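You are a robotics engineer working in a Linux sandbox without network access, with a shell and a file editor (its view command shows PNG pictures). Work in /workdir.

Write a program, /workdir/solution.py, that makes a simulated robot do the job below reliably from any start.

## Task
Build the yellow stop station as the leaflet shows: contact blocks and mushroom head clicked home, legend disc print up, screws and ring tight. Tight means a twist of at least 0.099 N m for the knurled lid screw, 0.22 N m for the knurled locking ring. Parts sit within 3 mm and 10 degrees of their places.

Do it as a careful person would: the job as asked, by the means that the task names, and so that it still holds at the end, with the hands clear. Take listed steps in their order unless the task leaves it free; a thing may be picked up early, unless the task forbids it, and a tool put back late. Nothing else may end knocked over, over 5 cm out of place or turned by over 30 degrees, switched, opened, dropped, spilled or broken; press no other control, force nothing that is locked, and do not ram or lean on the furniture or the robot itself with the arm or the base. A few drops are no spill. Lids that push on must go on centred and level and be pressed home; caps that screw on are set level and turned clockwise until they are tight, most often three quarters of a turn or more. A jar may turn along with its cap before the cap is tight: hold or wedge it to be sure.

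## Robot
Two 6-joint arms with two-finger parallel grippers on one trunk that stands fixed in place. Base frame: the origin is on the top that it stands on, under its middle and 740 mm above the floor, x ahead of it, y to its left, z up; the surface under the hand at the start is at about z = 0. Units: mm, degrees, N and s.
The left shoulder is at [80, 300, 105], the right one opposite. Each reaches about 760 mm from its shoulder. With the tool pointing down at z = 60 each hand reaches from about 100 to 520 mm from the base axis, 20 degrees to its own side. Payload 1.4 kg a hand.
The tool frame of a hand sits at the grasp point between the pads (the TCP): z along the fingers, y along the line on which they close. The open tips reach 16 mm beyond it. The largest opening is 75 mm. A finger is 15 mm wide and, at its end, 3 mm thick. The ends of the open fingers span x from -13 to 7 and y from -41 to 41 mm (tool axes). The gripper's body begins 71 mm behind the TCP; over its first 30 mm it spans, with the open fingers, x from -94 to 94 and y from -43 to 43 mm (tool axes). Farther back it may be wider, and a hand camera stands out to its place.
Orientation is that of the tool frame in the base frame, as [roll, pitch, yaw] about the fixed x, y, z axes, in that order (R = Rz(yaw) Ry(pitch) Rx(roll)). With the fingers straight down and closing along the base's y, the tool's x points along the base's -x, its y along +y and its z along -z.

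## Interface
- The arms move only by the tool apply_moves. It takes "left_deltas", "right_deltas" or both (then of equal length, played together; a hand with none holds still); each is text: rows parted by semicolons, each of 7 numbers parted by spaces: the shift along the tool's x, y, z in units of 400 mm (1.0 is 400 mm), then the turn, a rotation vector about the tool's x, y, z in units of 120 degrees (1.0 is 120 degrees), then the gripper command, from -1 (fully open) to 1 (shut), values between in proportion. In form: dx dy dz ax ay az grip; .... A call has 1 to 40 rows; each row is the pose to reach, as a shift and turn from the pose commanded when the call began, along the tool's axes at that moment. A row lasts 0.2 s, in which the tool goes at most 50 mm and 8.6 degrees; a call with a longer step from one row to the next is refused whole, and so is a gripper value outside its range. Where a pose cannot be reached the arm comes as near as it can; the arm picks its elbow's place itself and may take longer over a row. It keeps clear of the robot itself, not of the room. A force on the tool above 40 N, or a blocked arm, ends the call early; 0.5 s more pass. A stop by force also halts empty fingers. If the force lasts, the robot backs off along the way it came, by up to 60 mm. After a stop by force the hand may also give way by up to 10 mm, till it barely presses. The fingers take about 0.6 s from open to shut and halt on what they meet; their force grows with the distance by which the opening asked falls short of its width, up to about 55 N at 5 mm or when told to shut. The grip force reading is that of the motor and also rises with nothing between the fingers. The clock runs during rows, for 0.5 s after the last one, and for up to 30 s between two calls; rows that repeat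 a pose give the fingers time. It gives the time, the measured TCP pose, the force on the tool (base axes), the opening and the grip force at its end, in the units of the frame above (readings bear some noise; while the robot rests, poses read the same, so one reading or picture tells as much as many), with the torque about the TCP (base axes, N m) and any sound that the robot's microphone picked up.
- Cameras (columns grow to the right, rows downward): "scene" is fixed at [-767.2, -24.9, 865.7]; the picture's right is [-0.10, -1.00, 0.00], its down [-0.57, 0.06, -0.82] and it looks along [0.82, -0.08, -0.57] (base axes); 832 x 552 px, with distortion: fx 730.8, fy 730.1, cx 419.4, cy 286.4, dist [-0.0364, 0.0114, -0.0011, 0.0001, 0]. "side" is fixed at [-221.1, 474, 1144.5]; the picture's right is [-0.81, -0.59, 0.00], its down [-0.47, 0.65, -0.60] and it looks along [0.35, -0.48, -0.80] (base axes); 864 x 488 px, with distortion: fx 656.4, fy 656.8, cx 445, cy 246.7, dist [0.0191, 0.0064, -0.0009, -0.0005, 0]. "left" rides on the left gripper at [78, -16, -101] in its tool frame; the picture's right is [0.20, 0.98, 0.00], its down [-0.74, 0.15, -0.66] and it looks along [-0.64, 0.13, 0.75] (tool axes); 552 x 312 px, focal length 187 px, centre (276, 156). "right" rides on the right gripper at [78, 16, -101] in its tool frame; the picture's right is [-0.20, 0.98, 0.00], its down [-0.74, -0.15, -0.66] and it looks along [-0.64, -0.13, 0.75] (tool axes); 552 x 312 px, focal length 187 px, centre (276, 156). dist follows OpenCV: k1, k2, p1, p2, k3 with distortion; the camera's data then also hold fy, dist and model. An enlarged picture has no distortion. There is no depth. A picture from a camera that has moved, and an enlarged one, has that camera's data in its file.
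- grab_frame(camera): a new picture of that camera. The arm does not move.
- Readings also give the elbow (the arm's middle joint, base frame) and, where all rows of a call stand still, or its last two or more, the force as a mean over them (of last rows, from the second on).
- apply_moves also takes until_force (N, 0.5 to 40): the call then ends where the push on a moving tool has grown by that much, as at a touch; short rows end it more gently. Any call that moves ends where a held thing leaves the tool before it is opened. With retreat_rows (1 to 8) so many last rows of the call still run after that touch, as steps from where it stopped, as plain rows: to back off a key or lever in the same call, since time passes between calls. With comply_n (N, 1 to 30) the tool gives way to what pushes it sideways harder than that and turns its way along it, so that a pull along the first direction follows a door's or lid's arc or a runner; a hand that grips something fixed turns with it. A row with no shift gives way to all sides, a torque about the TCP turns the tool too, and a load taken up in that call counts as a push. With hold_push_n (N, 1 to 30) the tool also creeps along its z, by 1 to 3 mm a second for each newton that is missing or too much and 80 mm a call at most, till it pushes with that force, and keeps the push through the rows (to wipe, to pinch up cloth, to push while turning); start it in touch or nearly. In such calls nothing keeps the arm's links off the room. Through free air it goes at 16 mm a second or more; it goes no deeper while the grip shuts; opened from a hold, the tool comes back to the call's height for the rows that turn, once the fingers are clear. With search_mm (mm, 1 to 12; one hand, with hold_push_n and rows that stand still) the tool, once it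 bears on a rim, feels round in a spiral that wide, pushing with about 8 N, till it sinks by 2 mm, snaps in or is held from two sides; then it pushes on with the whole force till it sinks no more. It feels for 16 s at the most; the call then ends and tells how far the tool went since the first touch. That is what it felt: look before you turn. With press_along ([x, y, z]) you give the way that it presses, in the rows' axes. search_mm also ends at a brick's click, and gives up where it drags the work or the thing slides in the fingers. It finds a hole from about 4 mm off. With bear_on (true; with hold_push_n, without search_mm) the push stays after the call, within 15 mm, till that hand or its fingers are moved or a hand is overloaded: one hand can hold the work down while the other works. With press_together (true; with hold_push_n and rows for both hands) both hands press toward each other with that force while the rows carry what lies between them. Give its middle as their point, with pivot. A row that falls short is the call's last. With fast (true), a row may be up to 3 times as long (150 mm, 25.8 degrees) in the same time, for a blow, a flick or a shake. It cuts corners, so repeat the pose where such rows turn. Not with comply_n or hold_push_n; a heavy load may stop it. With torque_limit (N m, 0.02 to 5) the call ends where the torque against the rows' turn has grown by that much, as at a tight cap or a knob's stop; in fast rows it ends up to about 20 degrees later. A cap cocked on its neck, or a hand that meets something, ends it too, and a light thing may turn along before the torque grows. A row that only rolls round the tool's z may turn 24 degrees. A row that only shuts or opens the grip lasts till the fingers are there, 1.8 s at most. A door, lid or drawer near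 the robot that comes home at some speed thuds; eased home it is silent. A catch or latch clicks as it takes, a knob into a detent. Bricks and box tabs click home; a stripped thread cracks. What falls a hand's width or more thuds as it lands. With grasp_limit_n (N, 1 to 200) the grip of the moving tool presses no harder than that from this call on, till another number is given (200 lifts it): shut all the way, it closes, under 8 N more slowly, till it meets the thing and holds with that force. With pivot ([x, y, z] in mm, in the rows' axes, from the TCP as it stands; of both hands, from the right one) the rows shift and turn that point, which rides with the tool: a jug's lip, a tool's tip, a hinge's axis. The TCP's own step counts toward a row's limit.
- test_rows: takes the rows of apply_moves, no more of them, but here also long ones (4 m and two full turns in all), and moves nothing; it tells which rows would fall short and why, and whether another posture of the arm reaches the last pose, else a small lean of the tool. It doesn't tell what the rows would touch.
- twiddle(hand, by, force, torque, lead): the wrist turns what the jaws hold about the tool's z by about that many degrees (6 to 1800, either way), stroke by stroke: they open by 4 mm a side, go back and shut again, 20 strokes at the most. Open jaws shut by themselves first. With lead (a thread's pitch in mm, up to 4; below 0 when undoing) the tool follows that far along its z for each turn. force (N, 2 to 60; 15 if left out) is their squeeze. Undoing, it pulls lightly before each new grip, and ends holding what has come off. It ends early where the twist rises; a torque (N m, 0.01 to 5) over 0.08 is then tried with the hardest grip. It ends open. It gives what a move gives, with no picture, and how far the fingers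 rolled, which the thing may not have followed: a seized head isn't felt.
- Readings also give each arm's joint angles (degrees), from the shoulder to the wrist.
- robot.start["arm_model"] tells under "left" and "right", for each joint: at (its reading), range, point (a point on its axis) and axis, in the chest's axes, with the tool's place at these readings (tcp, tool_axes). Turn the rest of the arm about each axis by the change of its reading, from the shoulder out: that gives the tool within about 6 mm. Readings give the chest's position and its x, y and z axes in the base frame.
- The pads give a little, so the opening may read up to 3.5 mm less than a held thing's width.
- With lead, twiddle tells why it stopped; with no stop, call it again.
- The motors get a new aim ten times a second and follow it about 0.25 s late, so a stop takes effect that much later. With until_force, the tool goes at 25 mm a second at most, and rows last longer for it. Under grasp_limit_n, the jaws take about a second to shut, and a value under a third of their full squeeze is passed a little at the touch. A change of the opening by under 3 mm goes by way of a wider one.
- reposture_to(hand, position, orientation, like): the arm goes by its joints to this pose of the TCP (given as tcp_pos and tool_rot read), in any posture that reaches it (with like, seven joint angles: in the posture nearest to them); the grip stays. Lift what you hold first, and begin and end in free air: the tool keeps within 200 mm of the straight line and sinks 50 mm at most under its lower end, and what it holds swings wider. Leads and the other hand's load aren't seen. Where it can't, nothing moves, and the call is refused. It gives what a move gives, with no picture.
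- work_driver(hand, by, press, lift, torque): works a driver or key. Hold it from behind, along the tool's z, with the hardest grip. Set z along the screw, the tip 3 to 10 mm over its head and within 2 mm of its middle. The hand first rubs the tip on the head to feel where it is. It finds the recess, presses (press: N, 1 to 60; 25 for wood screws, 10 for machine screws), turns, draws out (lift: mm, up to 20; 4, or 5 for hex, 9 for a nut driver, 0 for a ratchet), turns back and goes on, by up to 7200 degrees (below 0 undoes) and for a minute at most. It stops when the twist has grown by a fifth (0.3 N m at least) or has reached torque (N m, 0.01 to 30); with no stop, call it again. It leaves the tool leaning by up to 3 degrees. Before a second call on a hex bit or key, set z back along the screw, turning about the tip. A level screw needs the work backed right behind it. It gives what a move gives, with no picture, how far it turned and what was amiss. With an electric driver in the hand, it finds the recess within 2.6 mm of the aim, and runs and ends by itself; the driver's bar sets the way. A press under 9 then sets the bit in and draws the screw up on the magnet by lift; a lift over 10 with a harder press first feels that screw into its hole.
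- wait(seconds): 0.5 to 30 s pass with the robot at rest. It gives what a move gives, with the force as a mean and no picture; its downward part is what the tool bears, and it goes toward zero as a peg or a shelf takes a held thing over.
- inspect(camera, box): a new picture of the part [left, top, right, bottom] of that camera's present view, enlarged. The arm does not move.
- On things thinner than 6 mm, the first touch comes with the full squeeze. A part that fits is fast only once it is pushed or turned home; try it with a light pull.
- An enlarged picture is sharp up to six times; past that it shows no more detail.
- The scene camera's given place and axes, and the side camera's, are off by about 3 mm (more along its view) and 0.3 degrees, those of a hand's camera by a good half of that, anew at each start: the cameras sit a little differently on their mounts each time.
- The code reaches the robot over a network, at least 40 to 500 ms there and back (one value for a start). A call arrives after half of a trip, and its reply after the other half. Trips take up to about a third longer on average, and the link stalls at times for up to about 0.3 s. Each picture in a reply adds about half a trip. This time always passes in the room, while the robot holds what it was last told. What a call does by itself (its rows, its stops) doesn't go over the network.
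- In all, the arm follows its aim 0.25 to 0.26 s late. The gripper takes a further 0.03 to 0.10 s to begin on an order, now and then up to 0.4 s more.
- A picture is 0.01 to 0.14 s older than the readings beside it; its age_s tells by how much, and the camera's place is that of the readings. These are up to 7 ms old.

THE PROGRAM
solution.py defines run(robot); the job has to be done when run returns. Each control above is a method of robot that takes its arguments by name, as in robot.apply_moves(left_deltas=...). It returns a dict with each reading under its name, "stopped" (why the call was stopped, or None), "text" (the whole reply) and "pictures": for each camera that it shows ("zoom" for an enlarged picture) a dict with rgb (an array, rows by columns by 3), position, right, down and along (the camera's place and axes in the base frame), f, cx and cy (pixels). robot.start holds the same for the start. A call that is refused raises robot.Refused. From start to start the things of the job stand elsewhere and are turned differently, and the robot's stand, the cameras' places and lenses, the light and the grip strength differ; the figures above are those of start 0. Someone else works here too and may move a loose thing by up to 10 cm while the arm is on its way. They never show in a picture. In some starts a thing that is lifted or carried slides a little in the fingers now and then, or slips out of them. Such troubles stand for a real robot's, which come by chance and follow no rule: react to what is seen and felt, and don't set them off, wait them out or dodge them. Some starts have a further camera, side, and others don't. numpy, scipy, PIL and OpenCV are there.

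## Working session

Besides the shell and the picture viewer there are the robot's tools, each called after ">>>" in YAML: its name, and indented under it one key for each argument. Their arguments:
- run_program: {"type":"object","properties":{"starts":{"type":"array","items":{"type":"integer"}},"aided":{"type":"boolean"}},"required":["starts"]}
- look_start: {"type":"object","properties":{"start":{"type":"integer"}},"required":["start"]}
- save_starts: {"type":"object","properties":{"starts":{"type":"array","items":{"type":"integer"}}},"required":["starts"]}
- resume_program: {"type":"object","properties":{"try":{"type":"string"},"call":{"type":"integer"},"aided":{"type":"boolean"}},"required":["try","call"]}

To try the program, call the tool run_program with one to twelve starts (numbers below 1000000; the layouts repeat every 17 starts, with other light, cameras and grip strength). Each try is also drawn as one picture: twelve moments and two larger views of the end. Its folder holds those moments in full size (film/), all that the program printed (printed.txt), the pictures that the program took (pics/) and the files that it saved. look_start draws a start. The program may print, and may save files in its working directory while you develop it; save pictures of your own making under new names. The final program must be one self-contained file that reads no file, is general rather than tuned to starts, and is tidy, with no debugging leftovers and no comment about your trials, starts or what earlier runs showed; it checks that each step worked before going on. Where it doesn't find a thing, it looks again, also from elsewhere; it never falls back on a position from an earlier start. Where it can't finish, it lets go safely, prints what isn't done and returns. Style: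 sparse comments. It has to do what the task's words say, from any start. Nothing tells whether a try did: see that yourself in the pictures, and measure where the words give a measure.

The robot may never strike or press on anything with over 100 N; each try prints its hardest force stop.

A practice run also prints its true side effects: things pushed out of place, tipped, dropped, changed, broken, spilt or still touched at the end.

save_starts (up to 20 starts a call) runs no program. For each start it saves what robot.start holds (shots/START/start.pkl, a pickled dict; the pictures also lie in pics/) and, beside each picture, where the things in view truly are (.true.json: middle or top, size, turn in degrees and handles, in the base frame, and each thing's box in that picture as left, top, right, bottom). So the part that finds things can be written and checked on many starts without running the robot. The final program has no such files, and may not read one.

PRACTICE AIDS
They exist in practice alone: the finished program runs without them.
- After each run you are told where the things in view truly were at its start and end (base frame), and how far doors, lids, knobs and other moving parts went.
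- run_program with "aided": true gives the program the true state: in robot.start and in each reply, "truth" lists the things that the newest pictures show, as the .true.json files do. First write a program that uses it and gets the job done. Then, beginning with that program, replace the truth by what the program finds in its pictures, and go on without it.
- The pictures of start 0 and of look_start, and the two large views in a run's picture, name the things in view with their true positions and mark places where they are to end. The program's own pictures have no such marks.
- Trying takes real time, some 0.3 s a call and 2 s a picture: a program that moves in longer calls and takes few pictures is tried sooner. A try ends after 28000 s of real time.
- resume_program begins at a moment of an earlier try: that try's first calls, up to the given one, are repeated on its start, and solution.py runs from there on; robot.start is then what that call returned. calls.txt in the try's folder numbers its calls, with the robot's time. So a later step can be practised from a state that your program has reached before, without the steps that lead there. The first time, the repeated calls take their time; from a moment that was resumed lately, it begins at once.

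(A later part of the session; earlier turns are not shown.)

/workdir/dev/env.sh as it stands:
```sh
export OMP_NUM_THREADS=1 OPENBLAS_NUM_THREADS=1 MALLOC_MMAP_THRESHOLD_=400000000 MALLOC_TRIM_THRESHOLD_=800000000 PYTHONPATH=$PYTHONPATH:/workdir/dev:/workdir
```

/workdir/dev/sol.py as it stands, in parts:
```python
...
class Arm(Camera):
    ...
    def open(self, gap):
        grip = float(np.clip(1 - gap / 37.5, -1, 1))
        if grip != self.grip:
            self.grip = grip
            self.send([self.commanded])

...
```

```bash
cd /workdir && cat src/j_handling.py
```

```text
# ---------------------------------------------------------------------------------------------- handling parts


def confirm(arm, *things, border=8.0):
    """Measures things anew from where the hand is. One that isn't where it should be is given up for lost."""
    view = arm.view_of(*things, border=border)
    for thing in things:
        if arm.measure(view, thing) or thing.hand and find_in_hand(arm):
            continue
        if thing.hand:
            arm.chances = 0
        else:
            thing.lose()
        raise Trouble(f"the {thing.kind.name} is not where it should be")


def find_in_hand(arm, *hunches):
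    """Looks for the held part wherever it may have slid or swung to between the pads."""
    thing, view = arm.load, arm.view_of(arm.load, border=25)
    slips = [PADS @ shift(x, 0, z) @ turn("y", angle) @ inv(PADS)
             for x, z in ((0, 0), (6, 0), (-6, 0), (0, 6), (0, -6)) for angle in range(-45, 46, 15)]
    poses = [arm.pose @ local for local in hunches] + [arm.pose @ slip @ thing.local for slip in slips]
    support, pose = arm.best_of(view, thing, poses, spread(thing.pose, 3, 3, 8, 8) * thing.free + 0.01 * np.eye(6))
    if support > thing.kind.least:
        thing.put(inv(arm.pose) @ pose, thing.leeway / 9, arm)
    return support > thing.kind.least and arm.measure(view, thing)


def withdraw(arm, rise=12.0):
    """Lifts the hand till what it holds is clear, then draws it back along its fingers, as far as the arm reaches."""
    space, best = Space(arm.world, arm), (-np.inf, ())
    for more, stages in itertools.product((0, 12, 24, 36), (slice(2, 4), slice(2, 3), slice(1, 2))):
        poses = approach(arm.pose, rise + more)[stages]
        q = arm.joints_for(poses)
        if ((q > LOWEST - 2) & (q < HIGHEST + 2)).all():
            room = space.clearance(np.linspace(q[0], q[-1], 4), arm.gap, arm.cargo).min()
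            best = max(best, (min(room, 4) + stages.stop - more / 30, poses), key=lambda way: way[0])
    if len(best[1]):
        arm.glide(*best[1])


def take(arm, thing, tool):
    """Notes that the shut fingers have drawn the part between them."""
    seen = untwist(inv(arm.pose @ PADS) @ thing.pose @ tool @ PADS)
    local = PADS @ twist(seen * [1, 0, 1, 0, 1, 0]) @ inv(tool @ PADS)
    thing.put(local, between_pads(local, [0.7, 0.3, 0.7, 0.7, 1.5, 1]), arm)
    arm.load = thing


def let_go(arm, wider):
    thing, pose, arm.load = arm.load, arm.load.pose, None
    thing.put(pose, spread(pose, 1, 1, 1, 2))
    arm.open(arm.gap + wider)


def pick(world, arm, thing, grasp, makeshift):
    def goal(stage=0):
        return approach(bent(thing.pose @ grasp.pose, *makeshift, gap, grasp.give))[stage]

    gap = opening(grasp, makeshift[0])
    park(world.other(arm))
    arm.travel(goal(3), gap)
    planned = goal()
    if recognise(arm, thing.kind, thing.middle) is not thing and not thing.lost:
        confirm(arm, thing, border=20)
    if thing.lost or norm(untwist(inv(planned) @ goal()) * [1, 1, 1, 0.6, 0.6, 0.6]) > 9:
        raise Trouble(f"the {thing.kind.name} has been moved")
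    arm.glide(goal(2))
    for _ in range(3):
        arm.settle(goal(2), 8)
        confirm(arm, thing)
        if norm((arm.pose - goal(2))[:2, 3]) < 1.5:
            break
    if arm.lowest_tip(goal())[2] < 1.5 and abs(goal()[2, 1]) < 0.2:
        arm.feel_table(goal())
    arm.sink(goal())
    for _ in range(3):
        log("  at grasp", (arm.pose - goal())[:3, 3])  #dbg
        if norm((arm.pose - goal())[:3, 3] * [0.5, 0.5, 1]) < 1.3:
            break
        arm.settle(goal(), 6)
    if norm((arm.pose - goal())[:3, 3]) > 5.5:
        raise Trouble(f"the hand doesn't get to the {thing.kind.name}")
    if abs(goal()[2, 1]) > 0.2:
        gap = grasp.width + 2.5
        arm.open(gap)
        arm.sink(shift(z=-2.5) @ goal())
        log("  deeper", (arm.pose - goal())[:3, 3], untwist(inv(arm.pose @ PADS) @ thing.pose @ grasp.pose @ PADS))  #dbg
    arm.shut()
    log("  shut", arm.gap, grasp.width, arm.reply[arm.name + "_grasp_force"])  #dbg
    where, as_it_lay = arm.pose, inv(arm.pose) @ thing.pose
    if -2.4 < arm.gap - grasp.width < 1.5 + abs(makeshift[0]) / 6:
        take(arm, thing, grasp.pose)
        withdraw(arm)
        if arm.measure(arm.view_of(thing), thing) or find_in_hand(arm, as_it_lay):
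            return
        arm.glide(shift(z=12) @ where)
        arm.sink(where)
        arm.load = None
    thing.lose(fallen=True)
    arm.open(opening(grasp, makeshift[0]))
    raise Trouble(f"the {thing.kind.name} was not grasped")


def set_down(world, arm, pose):
    def goal(stage=0):
        return approach(pose @ inv(thing.local))[stage]

    thing, kind = arm.load, arm.load.kind
    arm.travel(goal(3))
    if not arm.measure(arm.view_of(thing), thing):
        find_in_hand(arm)
    arm.glide(goal(2))
    arm.sink(shift(z=-0.5) @ goal())
    let_go(arm, 10)
    withdraw(arm)
    rests = [nearest_like(kind, levelled(kind, thing.pose, rest), thing.pose) for rest in kind.rests]
    rest = min(rests, key=lambda rest: norm(untwist(inv(rest) @ thing.pose)))
    thing.fallen |= norm(untwist(inv(rest) @ thing.pose) / [3, 3, 3, 10, 10, 10]) > 1
    thing.put(rest, spread(rest, 2, 0.2, 0.1, 3))
    if recognise(arm, kind, thing.middle) is not thing and not thing.lost:
        thing.fallen = True
        confirm(arm, thing, border=20)


def fetch(world, kind, places):
    """Gets a part into a hand so that it can go into one of the places, by way of the table if need be."""
    for _ in range(8):
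        find_station(world)
        arm = next((arm for arm in world.arms if arm.load), None)
        if arm is None:
            things = [thing for thing in world.things if thing.kind is kind]
            for camera in world.fixed:
                scan(camera)
            search(world, things + [world.station])
            things = [thing for thing in things if not thing.lost]
            if not things or world.station.lost:
                raise Missing(f"the {kind.name} or the base is not to be seen")
            find_holder(world)
            thing = min(things, key=lambda thing: norm(thing.middle - world.station.middle))
            arm, grasp, makeshift, direct = choose_grasp(world, thing, places)
            if not arm.met:
                meet(world, arm)
                continue
            arm.chances = 3 * direct
            pick(world, arm, thing, grasp, makeshift)
        place, like = choose_place(world, arm, places) if arm.chances > 0 else (None, None)
        if place:
            return arm, place, like
        set_down(world, arm, choose_stopover(world, arm, places))
    raise Trouble(f"the {kind.name} can't be grasped as it has to be")


def recover(world):
    """Gets the hands clear after a step that went wrong."""
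    for arm in world.arms:
        with contextlib.suppress(Trouble):
            if arm.grip == 1 and not arm.load:
                arm.open(arm.gap + 8)
            if arm.pose[2, 3] < 70 or Space(world, arm).clearance(arm.joints[None], arm.gap)[0] < 10:
                withdraw(arm, 20)
            if arm.met:
                scan(arm)


def insist(world, step, *arguments, tries=12):
    """Does a step, and again if it goes wrong."""
    for world.setbacks in itertools.count():
        try:
            return step(world, *arguments)
        except Trouble as trouble:
            tries -= 3 if isinstance(trouble, Missing) else 1
            print(f"{trouble}; {'trying again' if tries > 0 else 'giving up'}")
            log("TROUBLE", trouble, "t=%.0f" % max(arm.reply["clock"] for arm in world.arms))  #dbg
            recover(world)
            if tries <= 0:
                raise
```

```bash
cd /workdir && cat src/k_job.py src/z_debug.py; cat dev/x31.py; cat build.py
```

```text
# ---------------------------------------------------------------------------------------------- the job

SLOTS = [Place(shift(x, 0, 13.9), 0, 6.1, 50, 12, 14) for x in (-17, 0, 17)]
NOTCHES = [Place(shift(x, 0, 23.4), 11.5, 18.6, 37, 12, 0) for x in (-35.6, 35.6)]
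LID_PLACE = Place(shift(z=43), 0, 5, 22, 12, 15)
HOLES = [Place(shift(s * 28, s * 27, 77), 14, 33.6, 42, 40, 0) for s in (1, -1)]
DISC_PLACE = Place(shift(z=77), 7.5, 14.3, 33, 12, 0)
RING_PLACE = Place(shift(z=79), 9.5, 12.3, 31, 5, 0)
HEAD_PLACE = Place(shift(z=92.7), 0, 9.8, 18, 12, 20)
STEPS = [(RED_BLOCK, SLOTS[::2]), (GREEN_BLOCK, SLOTS[1:2]), (RED_BLOCK, SLOTS[::2]), (GROMMET, NOTCHES),
         (GROMMET, NOTCHES), (LID, [LID_PLACE]), (SCREW, HOLES), (SCREW, HOLES), (DISC, [DISC_PLACE]),
         (RING, [RING_PLACE]), (HEAD, [HEAD_PLACE])]

# Width and height of the pinch, how high the part stands on the start of its thread, the turn from there to its
# seat, and the twist in N m to leave it with.
Thread = collections.namedtuple("Thread", "width height start angle twist")
THREADS = {SCREW: Thread(15.4, 4, 3, 1450, 0.19), RING: Thread(31.3, 3, 9.5, 2160, 0.3)}
ROLL_FRICTION = SLACK[5] * STIFFNESS[5]


def offset(world, thing, place):
    """How a part stands to its place: the shift of its lowest point and its turn."""
    seat, foot = world.station.pose @ place.pose, shift(z=thing.model.points[:, 2].min())
    return untwist(inv(seat @ foot) @ nearest_like(thing.kind, thing.pose, seat) @ foot)


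def align(world, arm, place, goal, aim):
    """Brings the held part in line with its place, or beside it by aim, just above where it enters."""
    thing = arm.load
    for count in range(8):
        arm.settle(goal(place.entry + 4, aim))
        thing.loosen(np.diag(np.square([0.05, 0.05, 0.05, 0.1, 0.1, 0.1])))
        confirm(arm, world.station, thing)
        miss = offset(world, thing, place)
        log("  miss", miss)  #dbg
        if norm(miss[:2] - aim) < 0.7 + 0.2 * count and abs(miss[3:5 if thing.kind.round else 6]).max() < 1.3:
            return
    raise Trouble(f"the {thing.kind.name} doesn't come in line with its place")


def lower(world, arm, place, goal, aim, effort):
    """Lets the held part down into its place and presses it home if it needs that. Tells whether it got there."""
    thing = arm.load
    for height in [place.entry - 8] * (place.entry > place.release + 12) + [place.release]:
        arm.sink(goal(height + 1 - 2 * effort, aim))
        if place.force:
            arm.press(thing.pose[:3, 3], effort * place.force)
        confirm(arm, world.station, thing)
        miss = offset(world, thing, place)
        log("  lowered", height, miss, arm.clicked)  #dbg
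        if miss[2] > (height + place.entry) / 2 + 2 * arm.clicked or norm(miss[:2]) > 6:
            return False
        aim = miss[:2]
    return True


def clicked_home(arm, place):
    """Whether a part that has been pressed down was heard to click, if need be under more force, or resists a pull."""
    for effort in (1.5, 2):
        if not arm.clicked:
            arm.press(arm.load.pose[:3, 3], effort * place.force)
    before = arm.pose[2, 3]
    if not arm.clicked:
        arm.press(arm.load.pose[:3, 3], -6)
    return arm.pose[2, 3] < before + 3


def insert(world, arm, place, like):
    """Takes the held part down into its place. Where it sticks, it is lifted and aimed nearer or farther, as that
    is the direction in which the camera measures worst."""
    def goal(height, aside=(0, 0)):
        return world.station.pose @ shift(*aside, height) @ place.pose @ like @ inv(thing.local)

    def rise(height):
        arm.glide(shift(z=goal(height)[2, 3] - arm.pose[2, 3]) @ arm.pose)

    thing = arm.load
    arm.travel(goal(place.clear + 3))
    confirm(arm, world.station, thing, border=15)
    arm.settle(goal(place.clear + 3), 6)
    confirm(arm, world.station, thing)
    arm.glide(goal(place.clear), goal(place.entry + 5), speed=0.2)
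    try:
        for farther, effort in ((0, 1), (1, 1), (-1, 1.3), (2, 1.3), (-2, 1.6)):
            ray = (thing.middle - arm.eye[:3, 3]) @ world.station.pose[:3, :3]
            aim, arm.clicked = farther * ray[:2] / (0.6 * norm(ray) + abs(ray[2])), False
            align(world, arm, place, goal, aim)
            if lower(world, arm, place, goal, aim, effort):
                if not place.force or thing.kind is LID or clicked_home(arm, place):
                    return
            rise(place.entry + 5)
        raise Trouble(f"the {thing.kind.name} doesn't go in")
    except Trouble:
        if arm.load:
            rise(place.clear)
        raise


def height_of(world, arm, thing, place):
    """How high a loose part stands above its place; inf if it isn't seen in line with it."""
    seat = nearest_like(thing.kind, world.station.pose @ place.pose, thing.pose)
    thing.put(seat, thing.leeway)
    view = arm.view_of(world.station, thing, border=12)
    arm.measure(view, world.station)
    seat, heights = nearest_like(thing.kind, world.station.pose @ place.pose, seat), np.arange(0, place.entry + 2, 2.5)
    support, pose = arm.best_of(view, thing, shift(z=heights) @ seat,
                                np.diag(np.square([0.5, 0.5, 1.2, 1.5, 1.5, 1])), 0.05 * (heights > 4))
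    thing.put(pose, spread(pose, 1, 1, 1, 2))
    log("  height", thing.kind.name, "%.2f" % support, offset(world, thing, place))  #dbg
    return offset(world, thing, place)[2] if support > thing.kind.least - 0.1 else np.inf


def stands_below(world, arm, thing, place, limit):
    """Whether a loose part is in its place below a height, as seen from where the hand is or else from elsewhere."""
    views = itertools.chain([arm], vantages(arm, (world.station.pose @ place.pose)[:3, 3], ((0, 70), (50, 70), (-50, 70))))
    return any(height_of(world, arm, thing, place) < limit for _ in views)


def put_in(world, kind, places):
    """Fetches a part and leaves it in one of the places, a threaded one on the start of its thread."""
    arm, place, like = fetch(world, kind, places)
    thing = arm.load
    arm.chances -= 1
    insert(world, arm, place, like)
    let_go(arm, 7)
    released = arm.pose
    withdraw(arm, 20)
    if place.force:
        top = move(world.station.pose @ place.pose, [(0, 0, kind.model.solids[0].points[:, 2].max())])[0]
        tips_on_top = frame(released[:3, :3], top) @ shift(np.clip(60 * released[2, 0], -6, 6), 0, -TIP)
        world.latched.append((arm, inv(world.station.pose) @ tips_on_top, place.force))
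    if kind is GROMMET and 2.5 < height_of(world, arm, thing, place) < place.entry - 2:
        arm.open(8)
        arm.glide(shift(z=14) @ released)
        arm.sink(shift(z=-4) @ released)
        withdraw(arm, 20)
    limit = 4 + (THREADS[kind].start if kind in THREADS else 0)
    if not place.force and kind is not RING and not stands_below(world, arm, thing, place, limit):
        thing.lose(fallen=True)
        raise Trouble(f"the {kind.name} has not dropped into its place")
    return thing, place


def press_home(world):
    """Presses with the fingertips on every part that has been clicked in and isn't covered yet."""
    find_station(world)
    for arm, tool, force in world.latched:
        park(world.other(arm))
        arm.travel(shift(z=20) @ world.station.pose @ tool, 14)
        confirm(arm, world.station, border=15)
        arm.settle(shift(z=6) @ world.station.pose @ tool)
        arm.sink(shift(z=-1) @ world.station.pose @ tool)
        arm.press((arm.pose @ PADS)[:3, 3], 1.3 * force)
        withdraw(arm)
    world.popped = False


def widest_stroke(world, arm, thing, place, thread):
    """Pinches about a part's axis, 3 degrees apart, that make a wide clockwise turn with as little lean as there is
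    room for, and at which of them the hand can come and go."""
    space, gap, strokes = Space(world, arm, [thing]), thread.width + 9, []
    for lean in range(0, 31, 6):
        tools = np.array([place.pose @ pinch(thread.height, azimuth, lean) for azimuth in range(180, -180, -3)])
        free, entry = (space.strain(np.stack([shift(z=up) @ world.station.pose @ tools for up in ups]), gap)
                       for ups in ((-1, 5), (0, 10, 20)))
        order = np.roll(np.arange(len(free)), -free.argmax())
        runs = [list(run) for ok, run in itertools.groupby(order, lambda k: free[k] < 4) if ok]
        strokes += [(len(run) - 1.5 * lean, tools[run], entry[run].argmin()) for run in runs
                    if len(run) > 20 and entry[run].min() < 5]
    if not strokes:
        raise Trouble(f"there is no room to turn the {thing.kind.name}")
    log("  strokes", [(round(leaning(s[1] @ inv(turn("z", 0)))[0]), len(s[1]), s[0]) for s in strokes])  #dbg
    return max(strokes, key=lambda stroke: stroke[0])[1:]


def wring(arm, path, twist):
    """Turns on in small steps, with the hardest grip and bearing down, and tells whether the twist was reached."""
    lead, felt = arm.lead(arm.pose[:3, 3], 8), []
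    arm.shut()
    arm.send(path[0] + np.outer([0.3, 0.7, 1], lead))
    for joints in path[1:]:
        arm.send([joints + lead])
        felt.append(arm.reply[arm.name + "_ft_torque"][2] - ROLL_FRICTION)
        if len(felt) > 3 and min(np.mean(felt[-4:]), felt[-1]) > twist or len(felt) > 9 and max(felt) < 0.4 * twist:
            break
    log("  wring", np.array(felt), "z %.1f" % arm.pose[2, 3])  #dbg
    arm.send(np.linspace(arm.commanded, arm.joints, 3)[1:])
    return np.mean(felt[-4:]) > twist


def screw_down(world, thing, place):
    """Runs a part down its thread stroke by stroke and tightens it."""
    def joints(poses, up=0.0):
        return arm.joints_for(shift(z=up) @ world.station.pose @ poses)

    def swing(start, end):
        """Takes the open fingers from one pinch of the stroke to another."""
        arm.open(gap)
        if start != end:
            arm.send(arm.rows_along(joints(tools[np.linspace(start, end, abs(end - start) + 1, dtype=int)], 1), 3.4), fast=True)

    def reached():
        return abs(joints(tools)[:, 5] - arm.joints[5]).argmin()

    thread, limit, turned = THREADS[thing.kind], 0.1, 0
    find_station(world)
    arm = world.nearest_arm
    park(world.other(arm))
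    (tools, entry), gap = widest_stroke(world, arm, thing, place, thread), thread.width + 9
    arm.open(gap)
    arm.travel(joints(tools[entry], 20))
    confirm(arm, world.station, border=15)
    arm.settle(shift(z=20) @ world.station.pose @ tools[entry], 6)
    arm.sink(world.station.pose @ tools[entry], 20)
    swing(entry, 0)
    for _ in range(20 + thread.angle // len(tools)):
        arm.shut(28)
        if abs(arm.gap - thread.width) > 4:
            raise Trouble(f"the {thing.kind.name} is not between the fingers")
        free = arm.send(arm.rows_along(joints(tools, -1), 3.4), fast=True, torque_limit=limit)
        turned += 3 * reached()
        log("  stroke", turned, free, arm.gap, arm.reply[arm.name + "_ft_torque"], "t=%.0f" % arm.reply["clock"])  #dbg
        swing(reached(), 0)
        world.station.loosen(spread(world.station.pose, 0.3, 0, 0, 0.5))
        arm.measure(arm.view_of(world.station), world.station)
        if free and turned < 1.2 * thread.angle:
            continue
        arm.settle(world.station.pose @ tools[0], 6)
        tight = wring(arm, joints(np.array([blend(a, b, share) for a, b in zip(tools[:20], tools[1:]) for share in (0, 0.5)])), thread.twist)
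        swing(reached(), entry if tight else 0)
        if tight:
            arm.glide(shift(z=20) @ arm.pose)
            if stands_below(world, arm, thing, place, 4 + thread.start / 3):
                return
            raise Trouble(f"the {thing.kind.name} has jammed above its seat")
        if turned > 1.7 * thread.angle:
            break
        limit += 0.02
        arm.settle(world.station.pose @ tools[0], 6)
    raise Trouble(f"the {thing.kind.name} doesn't get tight")


def join(world, thing, place):
    """Makes a part that is in its place a part of the station."""
    station, solids, sign = world.station, world.station.model.solids, world.station.kind.sign
    if thing.kind is LID:
        solids, sign = [solids[0], box(-37, 37, -36, 36, 10, 43, "black", weight=0)], LID.sign._replace(height=68)
        station.loosen(spread(station.pose, 0.5, 1, 0.5, 0.5))
        world.latched = []
    station.kind = Kind(BASE.name, solids + [solid.moved(place.pose) for solid in thing.model.solids],
                        station.bodies + carried(thing.bodies, place.pose), sign, 2, least=BASE.least)
    station.model, station.bodies = station.kind.model, station.kind.bodies
    station.loosen(spread(station.pose, 0.3, 0, 0, 0.3))
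    world.things.remove(thing)
    world.filled.append(place)


def vacant(world, places):
    """The places that are still free. The slots are filled from the near end, as the fingers are broad on the far side."""
    places = [place for place in places if not any(place is filled for filled in world.filled)]
    places.sort(key=lambda place: norm((world.station.pose @ place.pose)[:3, 3] - SHOULDER[world.nearest_arm.name]))
    return places if world.filled else places[:1]


def assemble(world):
    for kind, places in STEPS[len(world.filled):]:
        thing, place = insist(world, put_in, kind, vacant(world, places))
        if kind in THREADS:
            insist(world, screw_down, thing, place, tries=3)
        join(world, thing, place)
        if world.popped:
            insist(world, press_home, tries=3)
        checkpoint(world, "DONE " + kind.name)  #dbg


def stand_clear(world):
    """Sets down whatever a hand still holds and takes both hands away."""
    for arm in world.arms:
        with contextlib.suppress(Trouble):
            if arm.load:
                set_down(world, arm, choose_stopover(world, arm, STEPS[len(world.filled)][1]))
        with contextlib.suppress(Trouble):
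            park(arm)


def run(robot):
    world = World(robot)
    try:
        insist(world, survey, tries=3)
        assemble(world)
    except Exception as trouble:
        missing = ", ".join(kind.name for kind, _ in STEPS[len(world.filled):])
        print(f"Not done, as {trouble}: {missing}")
    stand_clear(world)
import pickle, time, os
from PIL import Image
np.set_printoptions(precision=2, suppress=True, linewidth=220)
DBG = dict(n=0, log=None, save=True)
def log(*a):
    if DBG['log'] is None: DBG['log'] = open('log.txt', 'w', buffering=1)
    print(*a, file=DBG['log'])
def overlay(view, fit):
    im = (255 * (view.rgb / 255.)**0.7).astype(np.uint8); o = fit.outline
    if len(o.points):
        ok = (o.strength * np.exp(-0.5 * (o.misses(fit.pose) / 1.5)**4)).max(1) if hasattr(o, 'found') else np.zeros(len(o.points))
        for (x, y), s in zip(np.round(o.pixels(fit.pose)).astype(int), ok):
            if 0 <= y < im.shape[0] and 0 <= x < im.shape[1]: im[y, x] = (0, 255, 0) if s > 0.4 else (255, 0, 255)
    return im
def debug_fit(cam, view, thing, fit, good, loose=False):
    DBG['n'] += 1; name = thing.kind.name if thing else 'fingers'
    log('  fit%03d' % DBG['n'], cam.name, name + ('(held)' if thing and thing.hand else ''), ('ok' if good else 'BAD')+' LOOSE'*int(loose), 's=%.2f z=%.1f len=%d' % (fit.support, fit.surprise, fit.length), untwist(inv(fit.guess) @ fit.pose), truth_error(cam, thing), pure_depth(cam, view, thing))
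    if DBG['save']:
        os.makedirs('fits', exist_ok=True); im = overlay(view, fit)
        cv2.putText(im, '%d %s %.2f' % (DBG['n'], name, fit.support), (3, 14), 0, 0.5, (255, 0, 0), 1)
        Image.fromarray(im).save('fits/%03d.jpg' % DBG['n'], quality=92, subsampling=0)
def debug_send(arm, played):
    if played and sounds(arm.reply): log('  SOUND', arm.name, arm.reply['clock'], sounds(arm.reply))
    if not played: log('  STOP', arm.name, arm.reply['clock'], arm.reply['stopped'], [l for l in arm.reply['text'].split('\n') if 'reach' in l], arm.reply[arm.name + '_contact_force'])
def sounds(r):
    return [l for l in r['text'].split('\n') if not l.startswith(('left', 'right', 'clock', 'chest', 'stops so'))]
import sys, types
class Counting:
    def __init__(s, robot): s.r = robot; s.n = 0; s.start = robot.start; s.Refused = robot.Refused
    def __getattr__(s, k):
        f = getattr(s.r, k)
        def g(**a):
            s.n += 1; s.last = f(**a); return s.last
        return g
class _P(pickle.Pickler):
    def persistent_id(s, o):
        if isinstance(o, Counting): return ('robot',)
        if isinstance(o, (Kind, Place, type, types.FunctionType)):
            for k, v in globals().items():
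                if v is o and (k.isupper() or getattr(v, '__module__', 0) == Kind.__module__): return ('g', k)
                if isinstance(v, list) and k.isupper():
                    for i, u in enumerate(v):
                        if u is o: return ('l', k, i)
def checkpoint(w, name, *extra):
    n = w.robot.n
    with open('ck_%d.pkl' % n, 'wb') as f: _P(f).dump((w, n, extra))
    log('CHECKPOINT', n, name, 't=%.0f' % max(a.reply['clock'] for a in w.arms))
def restore(robot):
    class U(pickle.Unpickler):
        def persistent_load(s, p): return robot if p[0] == 'robot' else globals()[p[1]] if p[0] == 'g' else globals()[p[1]][p[2]]
    w, robot.n, extra = U(open(open('/workdir/dev/resume.txt').read().strip(), 'rb')).load()
    for a in w.arms: a.barred = getattr(a, 'barred', []); a.parked = getattr(a, 'parked', TUCKED + SWING * (-30 if a.name == 'right' else 10))
    if not hasattr(w, 'popped'): w.popped, w.latched = False, []
    if not hasattr(w, 'rng'):
        w.setbacks, w.rng = 0, np.random.default_rng(0)
        for t in w.things: t.fallen = t.askew = False
    return (w,) + extra
def debug_hunch(view, kind, score, fit, eye):
    P = eye @ fit.pose
    if DBG.get('hunch'): log('      hunch', kind.name, P[:3, 3], 'up %.1f yaw %.0f' % (P[2, 2], np.degrees(np.arctan2(P[1, 1], P[0, 1])) - 90), 'tpl %.2f sup %.2f' % (score, fit.support))
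def debug_recognise(cam, view, kind, spot, others, pose, merit, rest):
    log('    rec', cam.name, kind.name, spot, 'merit %.2f' % merit, *([] if pose is None else [pose[:3, 3], 'up', pose[2, :3], 'ASKEW' * (rest is None)]))
    if DBG.get('rec'):
        os.makedirs('rec', exist_ok=True); DBG['r'] = DBG.get('r', 0) + 1
        pic = dict(rgb=view.rgb, f=view.focal, cx=view.centre[0] + .5, cy=view.centre[1] + .5)
        pickle.dump((cam.name, pic, cam.eye, cam.tone, kind.name, spot, [([(s.points, s.material, s.weight, s.crease) for s in m.solids], p) for m, p in others[-2:]], merit), open('rec/%03d.pkl' % DBG['r'], 'wb'))
def start_number(): return int(os.getcwd().split('start')[-1])
def debug_world(robot):
    if robot.start.get('clock', 0) > 0 or 'pictures' not in robot.start or 'scene' not in robot.start['pictures']: return restore(robot)[0]
def debug_setup(w):
    if os.path.exists('/workdir/dev/noside') and start_number() % 2 == 0: w.fixed = w.fixed[:1]
    DBG['depth'] = DBG['dump'] = os.path.exists('/workdir/dev/dump')
    log('START', start_number(), 'layout', start_number() % 17, [c.name for c in w.fixed])
def debug_survey(w):
    exec(open('/workdir/dev/stub.py').read(), globals()); compare(w); checkpoint(w, 'survey')

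def run(robot):
    robot = Counting(robot); world = debug_world(robot)
    if world is None: world = World(robot); debug_setup(world)
    try:
        if not any(arm.met for arm in world.arms): insist(world, survey, tries=3); debug_survey(world)
        assemble(world)
    except Trouble as trouble: print("Not done", trouble, len(world.filled))
    except Exception:
        import traceback; log('CRASH', traceback.format_exc()); print('CRASH')
    stand_clear(world)
    log("END", len(world.filled), "t=%.0f" % max(arm.reply["clock"] for arm in world.arms), "cpu %.0f" % time.process_time(), "rss %.0f" % (__import__("resource").getrusage(0).ru_maxrss / 1e3))

NAMES = {'base': 'base', 'lid': 'station lid', 'red block': 'block', 'green block': 'block', 'grommet': 'grommet', 'screw': 'lid screw', 'ring': 'ring', 'mushroom head': 'mushroom', 'legend disc': 'disc', 'holder': 'holder'}
CENTRES = {'base': 24, 'lid': 30, 'red block': 22, 'green block': 22, 'grommet': 9.4, 'screw': -10, 'ring': 5, 'mushroom head': 10.7, 'legend disc': 1, 'holder': 17.5}
def truth_error(cam, thing):
    """estimate minus truth, as (along the level ray, across, up), and tilts"""
    T = getattr(cam.world.robot, 'last', {}).get('truth')
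    if not T or thing is None: return ''
    T = T if isinstance(T, list) else T.get('things', T)
    c = move(thing.pose, [(0, 0, CENTRES[thing.kind.name])])[0]
    T = [t for t in T if NAMES[thing.kind.name] in t['name']]
    if not T: return ''
    t = min(T, key=lambda t: norm(c - t['centre'])); d = c - t['centre']; r = (c - cam.eye[:3, 3])[:2]; r /= norm(r)
    return 'ERR %5.1f %5.1f %5.1f tilt %.1f/%s' % (d[:2] @ r, d[1] * r[0] - d[0] * r[1], d[2], np.degrees(np.arccos(min(thing.pose[2, 2], 1))), t['tilt'])

def pure_depth(cam, view, thing):
    """where the picture alone puts the thing along the ray, relative to the estimate"""
    if thing is None or thing.lost or not DBG.get('depth'): return ''
    guess = inv(cam.eye) @ thing.pose; ray = (guess @ shift(*thing.model.middle))[:3, 3] @ guess[:3, :3]; d = norm(ray); ray = ray / d
    C = np.diag(np.square([0.7, 0.7, 0.7, 0.3, 0.3, 0.3])); C[:3, :3] += 100 * np.outer(ray, ray)
    f = Fit(view, thing.model, guess, C, cam.around(thing), guess); e = untwist(inv(guess) @ f.pose)
    if DBG.get('dump'):
        os.makedirs('dump', exist_ok=True); T = getattr(cam.world.robot, 'last', {}).get('truth')
        pic = dict(rgb=view.rgb, f=view.focal, cx=view.centre[0] + .5, cy=view.centre[1] + .5)
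        ser = lambda m: [(s.points, s.material, s.weight, s.crease) for s in m.solids]
        near = [(ser(m), p) for m, p in cam.around(thing) if norm(p[:3, 3]) < 300]
        pickle.dump(dict(pic=pic, eye=cam.eye, name=thing.kind.name, held=bool(thing.hand), model=ser(thing.model), pose=thing.pose, others=near, truth=T, cam=cam.name, t=cam.world.robot.n), open('dump/%03d.pkl' % DBG['n'], 'wb'))
    return 'DEPTH %.0f %+.1f +-%.1f' % (d, e[:3] @ ray, np.sqrt(ray @ f.covariance[:3, :3] @ ray))
_rng = np.random.default_rng(start_number())
_p = np.array([1, 1, 1, 1, 1, 3, 2, 2, 1.5, 2, 2]); _DROPS = set(_rng.choice(11, 3, replace=False, p=_p / _p.sum()))
_travel = Arm.travel
def travel(self, goal, gap=None):
    step = len(self.world.filled)
    if self.load and step in _DROPS:
        _DROPS.discard(step)
        q = self.joints_for(goal) if np.ndim(goal) == 2 else goal
        path = Space(self.world, self).route(np.clip(q, LOWEST + 1, HIGHEST - 1), self.gap, self.cargo)
        rows = self.rows_along(path, 0.7); k = max(1, int(len(rows) * _rng.uniform(0.1, 1)))
        self.send(rows[:k])
        thing, self.load = self.load, None
        log('DROP', thing.kind.name, self.pose[:3, 3], k, len(rows)); print('DROP', thing.kind.name)
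        self.open(self.gap + 3.5); self.shut(); thing.lose(fallen=True)
        if self.gap > 2: self.open(self.gap + 8); self.shut()
        raise Trouble(f"the {thing.kind.name} slipped out of the fingers")
    return _travel(self, goal, gap)
Arm.travel = travel
import sys,glob,re
final='final' in sys.argv
files=sorted(glob.glob('/workdir/src/[a-y]_*.py'))
extra=[a for a in sys.argv[1:] if a.endswith('.py')]
text='\n\n'.join(open(f).read().rstrip('\n')+'\n' for f in files+([] if final else ['/workdir/src/z_debug.py'])+extra)
if final: text=''.join(l for l in text.splitlines(True) if not l.rstrip().endswith('#dbg'))
open('/workdir/dev/sol.py' if 'lib' in sys.argv else '/workdir/solution.py','w').write(text)
if 'lib' not in sys.argv and not final and not extra: open('/workdir/dev/sol.py','w').write(text)
compile(text,'solution','exec');print(len(text.splitlines()),'lines')
```

```bash
cd /workdir && . dev/env.sh && cp -r src old/src_ctx9 && cat dev/S.sh && python3 build.py dev/x31.py && ls runs | tail -15
```

```text
#!/bin/bash
# S.sh start : events only
d=$(ls -d /workdir/runs/*_start$1 | tail -1)
grep 'TROUBLE\|SOUND\|lowered\|  table\|STOP.*force\|BAD\|held.*LOOSE\|END\|CRASH\|wring\|  height' $d/log.txt | sed 's/stopped in row//; s/  */ /g; s/\[ /[/g' | cut -c1-${2:-120}
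2295 lines
048_start2016
048_start2029
049_start3001
049_start3002
049_start3003
049_start3004
049_start3005
049_start3006
050_start3007
050_start3008
050_start3009
050_start3010
050_start3011
050_start3012
050_start3013
```

>>> run_program:
  starts: [3008,3013,3012,3011]

```text
start 3008: the program ran to its end; ended at 1270 s after 713 calls; force stops 0; side effects: none; picture: runs/051_start3008/film.png
truly, at the start (base frame, mm): stop station base middle [371.0, -143.0, 24.0], turned -108.0 degrees; cable grommet middle [386.0, 10.0, 10.0], turned -61.0 degrees; cable grommet middle [468.0, -243.0, 10.0], turned 117.0 degrees; stop station lid middle [382.0, -406.0, 30.0], turned 145.0 degrees; legend disc middle [617.0, -273.0, 31.0], turned -40.0 degrees; contact block middle [288.0, -45.0, 22.0], turned -22.0 degrees; contact block middle [187.0, 5.0, 22.0], turned 68.0 degrees; contact block middle [155.0, -33.0, 22.0], turned -142.0 degrees; knurled lid screw middle [453.0, -319.0, 8.0], turned -56.0 degrees; knurled lid screw middle [222.0, -83.0, 8.0], turned -40.0 degrees; knurled locking ring middle [628.0, -394.0, 5.0], turned 150.0 degrees; mushroom head middle [148.0, -137.0, 11.0], turned -119.0 degrees; screw holder middle [582.0, -244.0, 18.0], turned -40.0 degrees; stop station leaflet middle [549.0, 32.0, 133.0], turned -46.0 degrees
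truly, at the end (base frame, mm): stop station base middle [371.0, -143.0, 24.0], turned -108.0 degrees; cable grommet middle [360.0, -177.0, 32.0], turned -108.0 degrees; cable grommet middle [382.0, -110.0, 32.0], turned -108.0 degrees; stop station lid middle [371.0, -143.0, 73.0], turned -108.0 degrees; legend disc middle [370.0, -143.0, 78.0], turned 40.0 degrees; contact block middle [366.0, -160.0, 35.0], turned 72.0 degrees; contact block middle [371.0, -143.0, 35.0], turned 73.0 degrees; contact block middle [376.0, -127.0, 35.0], turned -107.0 degrees; knurled lid screw middle [354.0, -109.0, 67.0], turned 79.0 degrees; knurled lid screw middle [388.0, -178.0, 67.0], turned 83.0 degrees; knurled locking ring middle [371.0, -143.0, 84.0], turned 165.0 degrees; mushroom head middle [371.0, -143.0, 104.0], turned 128.0 degrees; screw holder middle [582.0, -244.0, 18.0], turned -40.0 degrees; stop station leaflet middle [549.0, 32.0, 133.0], turned -46.0 degrees
DROP lid
the lid slipped out of the fingers; trying again
the lid has been moved; trying again
DROP ring
the ring slipped out of the fingers; trying again
DROP mushroom head
the mushroom head slipped out of the fingers; trying again
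the mushroom head is not where it should be; trying again

start 3013: the program ran to its end; ended at 1240 s after 690 calls; force stops 0; side effects: none; picture: runs/051_start3013/film.png
truly, at the start (base frame, mm): stop station base middle [367.0, -121.0, 24.0], turned -129.0 degrees; cable grommet middle [190.0, 2.0, 10.0], turned 159.0 degrees; cable grommet middle [182.0, -50.0, 10.0], turned 105.0 degrees; stop station lid middle [224.0, -216.0, 30.0], turned 15.0 degrees; legend disc middle [590.0, -229.0, 31.0], turned -26.0 degrees; contact block middle [87.0, 70.0, 22.0], turned -44.0 degrees; contact block middle [264.0, -42.0, 22.0], turned 40.0 degrees; contact block middle [384.0, -244.0, 22.0], turned -48.0 degrees; knurled lid screw middle [319.0, -476.0, 8.0], turned 154.0 degrees; knurled lid screw middle [408.0, -357.0, 8.0], turned -87.0 degrees; knurled locking ring middle [537.0, -454.0, 5.0], turned 114.0 degrees; mushroom head middle [266.0, 26.0, 11.0], turned -131.0 degrees; screw holder middle [549.0, -209.0, 18.0], turned -26.0 degrees; stop station leaflet middle [520.0, 67.0, 133.0], turned -44.0 degrees
truly, at the end (base frame, mm): stop station base middle [367.0, -121.0, 24.0], turned -129.0 degrees; cable grommet middle [345.0, -148.0, 32.0], turned -129.0 degrees; cable grommet middle [390.0, -93.0, 32.0], turned 51.0 degrees; stop station lid middle [367.0, -121.0, 73.0], turned 51.0 degrees; legend disc middle [367.0, -121.0, 78.0], turned 17.0 degrees; contact block middle [378.0, -108.0, 35.0], turned -129.0 degrees; contact block middle [367.0, -121.0, 35.0], turned 51.0 degrees; contact block middle [356.0, -134.0, 35.0], turned 51.0 degrees; knurled lid screw middle [364.0, -82.0, 67.0], turned 98.0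 degrees; knurled lid screw middle [370.0, -160.0, 67.0], turned 51.0 degrees; knurled locking ring middle [367.0, -121.0, 84.0], turned 139.0 degrees; mushroom head middle [367.0, -121.0, 104.0], turned -156.0 degrees; stop station leaflet middle [520.0, 67.0, 133.0], turned -44.0 degrees; screw holder middle [549.0, -209.0, 18.0], turned -26.0 degrees
DROP green block
the green block slipped out of the fingers; trying again
DROP lid
the lid slipped out of the fingers; trying again
DROP screw
the screw slipped out of the fingers; trying again

start 3012: the program ran to its end; ended at 155 s after 114 calls; force stops 0; side effects: none; picture: runs/051_start3012/film.png
truly, at the start (base frame, mm): stop station base middle [380.0, -214.0, 24.0], turned 47.0 degrees; cable grommet middle [440.0, -133.0, 10.0], turned -3.0 degrees; cable grommet middle [239.0, -36.0, 10.0], turned 127.0 degrees; stop station lid middle [459.0, -444.0, 30.0], turned 30.0 degrees; legend disc middle [576.0, -224.0, 31.0], turned -57.0 degrees; contact block middle [323.0, 17.0, 22.0], turned -90.0 degrees; contact block middle [230.0, -163.0, 22.0], turned 19.0 degrees; contact block middle [291.0, -38.0, 22.0], turned 157.0 degrees; knurled lid screw middle [443.0, -54.0, 8.0], turned 10.0 degrees; knurled lid screw middle [303.0, -128.0, 8.0], turned -99.0 degrees; knurled locking ring middle [608.0, -407.0, 5.0], turned 108.0 degrees; mushroom head middle [70.0, -77.0, 11.0], turned -7.0 degrees; screw holder middle [551.0, -186.0, 18.0], turned -57.0 degrees; stop station leaflet middle [563.0, 18.0, 133.0], turned -46.0 degrees
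truly, at the end (base frame, mm): stop station base middle [380.0, -214.0, 24.0], turned 47.0 degrees; cable grommet middle [440.0, -133.0, 10.0], turned -3.0 degrees; cable grommet middle [239.0, -36.0, 10.0], turned 127.0 degrees; stop station lid middle [459.0, -444.0, 30.0], turned 30.0 degrees; legend disc middle [576.0, -224.0, 31.0], turned -57.0 degrees; contact block middle [323.0, 17.0, 22.0], turned -90.0 degrees; contact block middle [230.0, -163.0, 22.0], turned 19.0 degrees; contact block middle [316.0, -84.0, 17.0], turned -168.0 degrees; knurled lid screw middle [443.0, -54.0, 8.0], turned 10.0 degrees; knurled lid screw middle [299.0, -139.0, 8.0], turned -144.0 degrees; knurled locking ring middle [608.0, -407.0, 5.0], turned 108.0 degrees; mushroom head middle [70.0, -77.0, 11.0], turned -7.0 degrees; screw holder middle [551.0, -186.0, 18.0], turned -57.0 degrees; stop station leaflet middle [563.0, 18.0, 133.0], turned -46.0 degrees
DROP red block
the red block slipped out of the fingers; trying again
CRASH

start 3011: the program ran to its end; ended at 1399 s after 716 calls; force stops 0; side effects: none; picture: runs/051_start3011/film.png
truly, at the start (base frame, mm): stop station base middle [330.0, -224.0, 24.0], turned -124.0 degrees; cable grommet middle [426.0, -382.0, 10.0], turned -119.0 degrees; cable grommet middle [281.0, -94.0, 10.0], turned -173.0 degrees; stop station lid middle [202.0, -393.0, 30.0], turned -73.0 degrees; legend disc middle [576.0, -313.0, 31.0], turned -31.0 degrees; contact block middle [217.0, -32.0, 22.0], turned -173.0 degrees; contact block middle [113.0, -76.0, 22.0], turned -55.0 degrees; contact block middle [183.0, -122.0, 22.0], turned -115.0 degrees; knurled lid screw middle [240.0, -154.0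, 8.0], turned 156.0 degrees; knurled lid screw middle [453.0, -477.0, 8.0], turned 23.0 degrees; knurled locking ring middle [617.0, -460.0, 5.0], turned -3.0 degrees; mushroom head middle [157.0, -244.0, 11.0], turned -30.0 degrees; stop station leaflet middle [471.0, 21.0, 133.0], turned -41.0 degrees
truly, at the end (base frame, mm): stop station base middle [329.0, -224.0, 24.0], turned -124.0 degrees; cable grommet middle [310.0, -254.0, 32.0], turned -124.0 degrees; cable grommet middle [349.0, -195.0, 32.0], turned -124.0 degrees; stop station lid middle [329.0, -224.0, 73.0], turned -124.0 degrees; legend disc middle [329.0, -224.0, 78.0], turned -72.0 degrees; contact block middle [339.0, -210.0, 35.0], turned -124.0 degrees; contact block middle [329.0, -224.0, 35.0], turned -124.0 degrees; contact block middle [320.0, -238.0, 35.0], turned -124.0 degrees; knurled lid screw middle [336.0, -262.0, 67.0], turned 47.0 degrees; knurled lid screw middle [322.0, -186.0, 67.0], turned 98.0 degrees; knurled locking ring middle [329.0, -224.0, 84.0], turned 13.0 degrees; mushroom head middle [329.0, -224.0, 104.0], turned 13.0 degrees; stop station leaflet middle [471.0, 21.0, 133.0], turned -41.0 degrees; screw holder middle [538.0, -290.0, 18.0], turned -31.0 degrees
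DROP red block
the red block slipped out of the fingers; trying again
the lid is not where it should be; trying again
the screw has been moved; trying again
DROP screw
the screw slipped out of the fingers; trying again
DROP ring
the ring slipped out of the fingers; trying again
```

```bash
cd /workdir && tail -40 runs/051_start3012/log.txt | cut -c1-200; for s in 3008 3013 3011; do grep -h 'END\|DROP\|TROUBLE\|plan lid' runs/051_start$s/log.txt | cut -c1-200; done
```

```text
DROP red block [ 322.09 -119.31   96.41] 9 21
TROUBLE the red block slipped out of the fingers t=125
    rec right red block [321. -93.  22.] merit 0.94 [ 323.69 -107.64   16.8 ] up [-0.  1.  0.] 
  fit030 right red block ok s=0.94 z=0.2 len=149 [ 0.04  0.02 -0.05 -0.04 -0.09 -0.01]  
    rec right ring [ 447. -387.   10.] merit 0.00
    rec right ring [ 525. -456.   10.] merit 0.00
    rec right ring [ 447. -498.   10.] merit 0.00
  plan red block [ 323.66 -107.7    16.8 ] left total 19.0 via table lean 46 w 11.6 4.0 None tilt 0.00 up [-0.  1.  0.] 
  fit031 left fingers BAD s=0.44 z=1.1 len=187 [ 0.86 -0.99  1.18  0.07 -0.03 -0.06]  
  fit032 left fingers ok s=0.95 z=2.5 len=215 [-3.56  2.16  8.66  0.01  0.09 -0.07]  
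CRASH Traceback (most recent call last):
  File "solution.py", line 2243, in run
    assemble(world)
    ~~~~~~~~^^^^^^^
  File "solution.py", line 2132, in assemble
    thing, place = insist(world, put_in, kind, vacant(world, places))
                   ~~~~~~^^^^^^^^^^^^^^^^^^^^^^^^^^^^^^^^^^^^^^^^^^^^
  File "solution.py", line 1856, in insist
    return step(world, *arguments)
  File "solution.py", line 1986, in put_in
    arm, place, like = fetch(world, kind, places)
                       ~~~~~^^^^^^^^^^^^^^^^^^^^^
  File "solution.py", line 1829, in fetch
    meet(world, arm)
    ~~~~^^^^^^^^^^^^
  File "solution.py", line 1644, in meet
    arm.met |= arm.measure(arm.view_of(station, border=25 + 2 * arm.doubt(station)), station)
                           ~~~~~~~~~~~^^^^^^^^^^^^^^^^^^^^^^^^^^^^^^^^^^^^^^^^^^^^^
  File "solution.py", line 617, in view_of
    return self.shoot_at(np.concatenate([move(t.pose, t.model.points[t.model.sharp]) for t in things]), border)
           ~~~~~~~~~~~~~^^^^^^^^^^^^^^^^^^^^^^^^^^^^^^^^^^^^^^^^^^^^^^^^^^^^^^^^^^^^^^^^^^^^^^^^^^^^^^^^^^^^^^^
  File "solution.py", line 566, in shoot_at
    return self.shoot(np.maximum(pixels.min(0) - border, 0), np.minimum(pixels.max(0) + border, self.whole.size))
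           ~~~~~~~~~~^^^^^^^^^^^^^^^^^^^^^^^^^^^^^^^^^^^^^^^^^^^^^^^^^^^^^^^^^^^^^^^^^^^^^^^^^^^^^^^^^^^^^^^^^^^^
  File "solution.py", line 560, in shoot
    reply = self.world.robot.inspect(camera=self.name, box=[int(round(v)) for v in (*corner, *(corner + span))])
                                                                ~~~~~^^^
ValueError: cannot convert float NaN to integer

END 0 t=155 cpu 33 rss 219
  plan lid [ 380.77 -405.84    0.  ] right total 3.8 direct lean 12 w 20.6 0 None tilt 0.00 up [ 0. -0.  1.] 
DROP lid [ 374.52 -200.13  125.56] 23 30
TROUBLE the lid slipped out of the fingers t=317
  plan lid [ 396.66 -203.29   32.24] right total 5.5 direct lean -30 w 20.6 0 None tilt 0.01 up [-0.01 -0.67  0.74] askew
TROUBLE the lid has been moved t=342
  plan lid [ 399.64 -208.64   24.46] right total 6.1 direct lean -30 w 20.6 0 None tilt -0.00 up [ 0.   -0.68  0.74] askew
DROP ring [ 588.62 -386.23   50.86] 2 17
TROUBLE the ring slipped out of the fingers t=941
DROP mushroom head [ 332.13 -137.89  145.9 ] 10 13
TROUBLE the mushroom head slipped out of the fingers t=1161
TROUBLE the mushroom head is not where it should be t=1219
END 11 t=1270 cpu 148 rss 225
DROP green block [274.05 -53.98  92.03] 2 10
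TROUBLE the green block slipped out of the fingers t=150
  plan lid [ 223.02 -213.09    0.  ] right total 3.9 direct lean 12 w 20.6 0 None tilt 0.00 up [-0.  0.  1.] 
DROP lid [ 324.63 -144.71  133.54] 9 13
TROUBLE the lid slipped out of the fingers t=403
  plan lid [ 180.37 -306.41    0.  ] right total 4.9 direct lean 12 w 20.6 0 None tilt 0.00 up [0. 0. 1.] 
DROP screw [ 362.32 -356.09   54.91] 4 14
TROUBLE the screw slipped out of the fingers t=488
END 11 t=1240 cpu 108 rss 229
DROP red block [ 286.92 -122.68  100.69] 10 18
TROUBLE the red block slipped out of the fingers t=196
  plan lid [ 202.87 -388.59    0.01] right total 3.2 direct lean 12 w 20.6 0 None tilt -0.00 up [0. 0. 1.] 
TROUBLE the lid is not where it should be t=493
  plan lid [ 251.39 -357.37   -0.01] right total 3.4 direct lean 12 w 20.6 0 None tilt 0.00 up [0. 0. 1.] 
TROUBLE the screw has been moved t=562
DROP screw [ 228.33 -117.17   57.43] 10 20
TROUBLE the screw slipped out of the fingers t=603
DROP ring [ 580.35 -448.29   55.49] 2 17
TROUBLE the ring slipped out of the fingers t=1134
END 11 t=1399 cpu 174 rss 231
```

```bash
cd /workdir && ls runs/051_start3012; tail -8 runs/051_start3012/calls.txt | cut -c1-400; ls runs/051_start3012/pics | tail -5
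```

```text
calls.txt
ck_84.pkl
film
film.png
fits
log.txt
pics
printed.txt
solution.py
107 129.9 s inspect
108 142.3 s apply_moves
109 145.9 s apply_moves
110 147.2 s apply_moves
111 147.5 s inspect
112 149.1 s apply_moves
113 149.4 s inspect
114 154.8 s apply_moves
127_zoom.png
132_zoom.json
132_zoom.png
134_zoom.json
134_zoom.png
```

```bash
cd /workdir && cat > solution.py <<'E'
import pickle
def run(robot):
    print(robot.start["text"])
    pickle.dump(robot.start, open("reply.pkl", "wb"))
E
```

```text
(no output)
```

>>> resume_program:
  try: "051_start3012"
  call: 114

```text
start 3012: the program ran to its end; ended at 151 s after 0 calls; force stops 0; side effects: none; picture: runs/052_start3012/film.png
truly, at the start (base frame, mm): stop station base middle [380.0, -214.0, 24.0], turned 47.0 degrees; cable grommet middle [440.0, -133.0, 10.0], turned -3.0 degrees; cable grommet middle [239.0, -36.0, 10.0], turned 127.0 degrees; stop station lid middle [459.0, -444.0, 30.0], turned 30.0 degrees; legend disc middle [576.0, -224.0, 31.0], turned -57.0 degrees; contact block middle [323.0, 17.0, 22.0], turned -90.0 degrees; contact block middle [230.0, -163.0, 22.0], turned 19.0 degrees; contact block middle [291.0, -38.0, 22.0], turned 157.0 degrees; knurled lid screw middle [443.0, -54.0, 8.0], turned 10.0 degrees; knurled lid screw middle [303.0, -128.0, 8.0], turned -99.0 degrees; knurled locking ring middle [608.0, -407.0, 5.0], turned 108.0 degrees; mushroom head middle [70.0, -77.0, 11.0], turned -7.0 degrees; screw holder middle [551.0, -186.0, 18.0], turned -57.0 degrees; stop station leaflet middle [563.0, 18.0, 133.0], turned -46.0 degrees
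truly, at the end (base frame, mm): stop station base middle [380.0, -214.0, 24.0], turned 47.0 degrees; cable grommet middle [440.0, -133.0, 10.0], turned -3.0 degrees; cable grommet middle [239.0, -36.0, 10.0], turned 127.0 degrees; stop station lid middle [459.0, -444.0, 30.0], turned 30.0 degrees; legend disc middle [576.0, -224.0, 31.0], turned -57.0 degrees; contact block middle [323.0, 17.0, 22.0], turned -90.0 degrees; contact block middle [230.0, -163.0, 22.0], turned 19.0 degrees; contact block middle [289.0, -85.0, 6.0], turned 83.0 degrees; knurled lid screw middle [443.0, -54.0, 8.0], turned 10.0 degrees; knurled lid screw middle [301.0, -138.0, 8.0], turned -133.0 degrees; knurled locking ring middle [608.0, -407.0, 5.0], turned 108.0 degrees; mushroom head middle [70.0, -77.0, 11.0], turned -7.0 degrees; screw holder middle [551.0, -186.0, 18.0], turned -57.0 degrees; stop station leaflet middle [563.0, 18.0, 133.0], turned -46.0 degrees
clock: 150.8
left_tcp_pos: [381.0, -221.1, 160.3]
left_tool_rot: [-180.0, 46.1, 121.7]
left_contact_force: [-2.4, 2.6, 0.2]
left_ft_torque: [-0.13, -0.02, 0.01]
left_finger_gap: 40.0
left_grasp_force: 0.0
left_joint angles: [58.4, 58.8, 0.0, 17.4, 57.7, 90.1, 0.0]
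left_elbow: [187.8, 91.3, 242.1]
right_tcp_pos: [229.6, -400.1, 153.1]
right_tool_rot: [-179.6, 22.3, 150.0]
right_contact_force: [1.5, -1.0, 0.6]
right_ft_torque: [-0.02, -0.03, -0.03]
right_finger_gap: 8.0
right_grasp_force: 0.0
right_joint angles: [-30.3, -27.2, 0.0, 119.0, 65.9, 90.3, -0.3]
right_elbow: [-25.7, -248.4, 339.9]
left joints allow a turn about the tool's z of: [120.0, -120.0]
chest position: [-0.1, 0.2, 105.0]
chest axes: [[1.0, 0.0, 0.0], [0.0, 1.0, 0.0], [0.0, 0.0, 1.0]]
```

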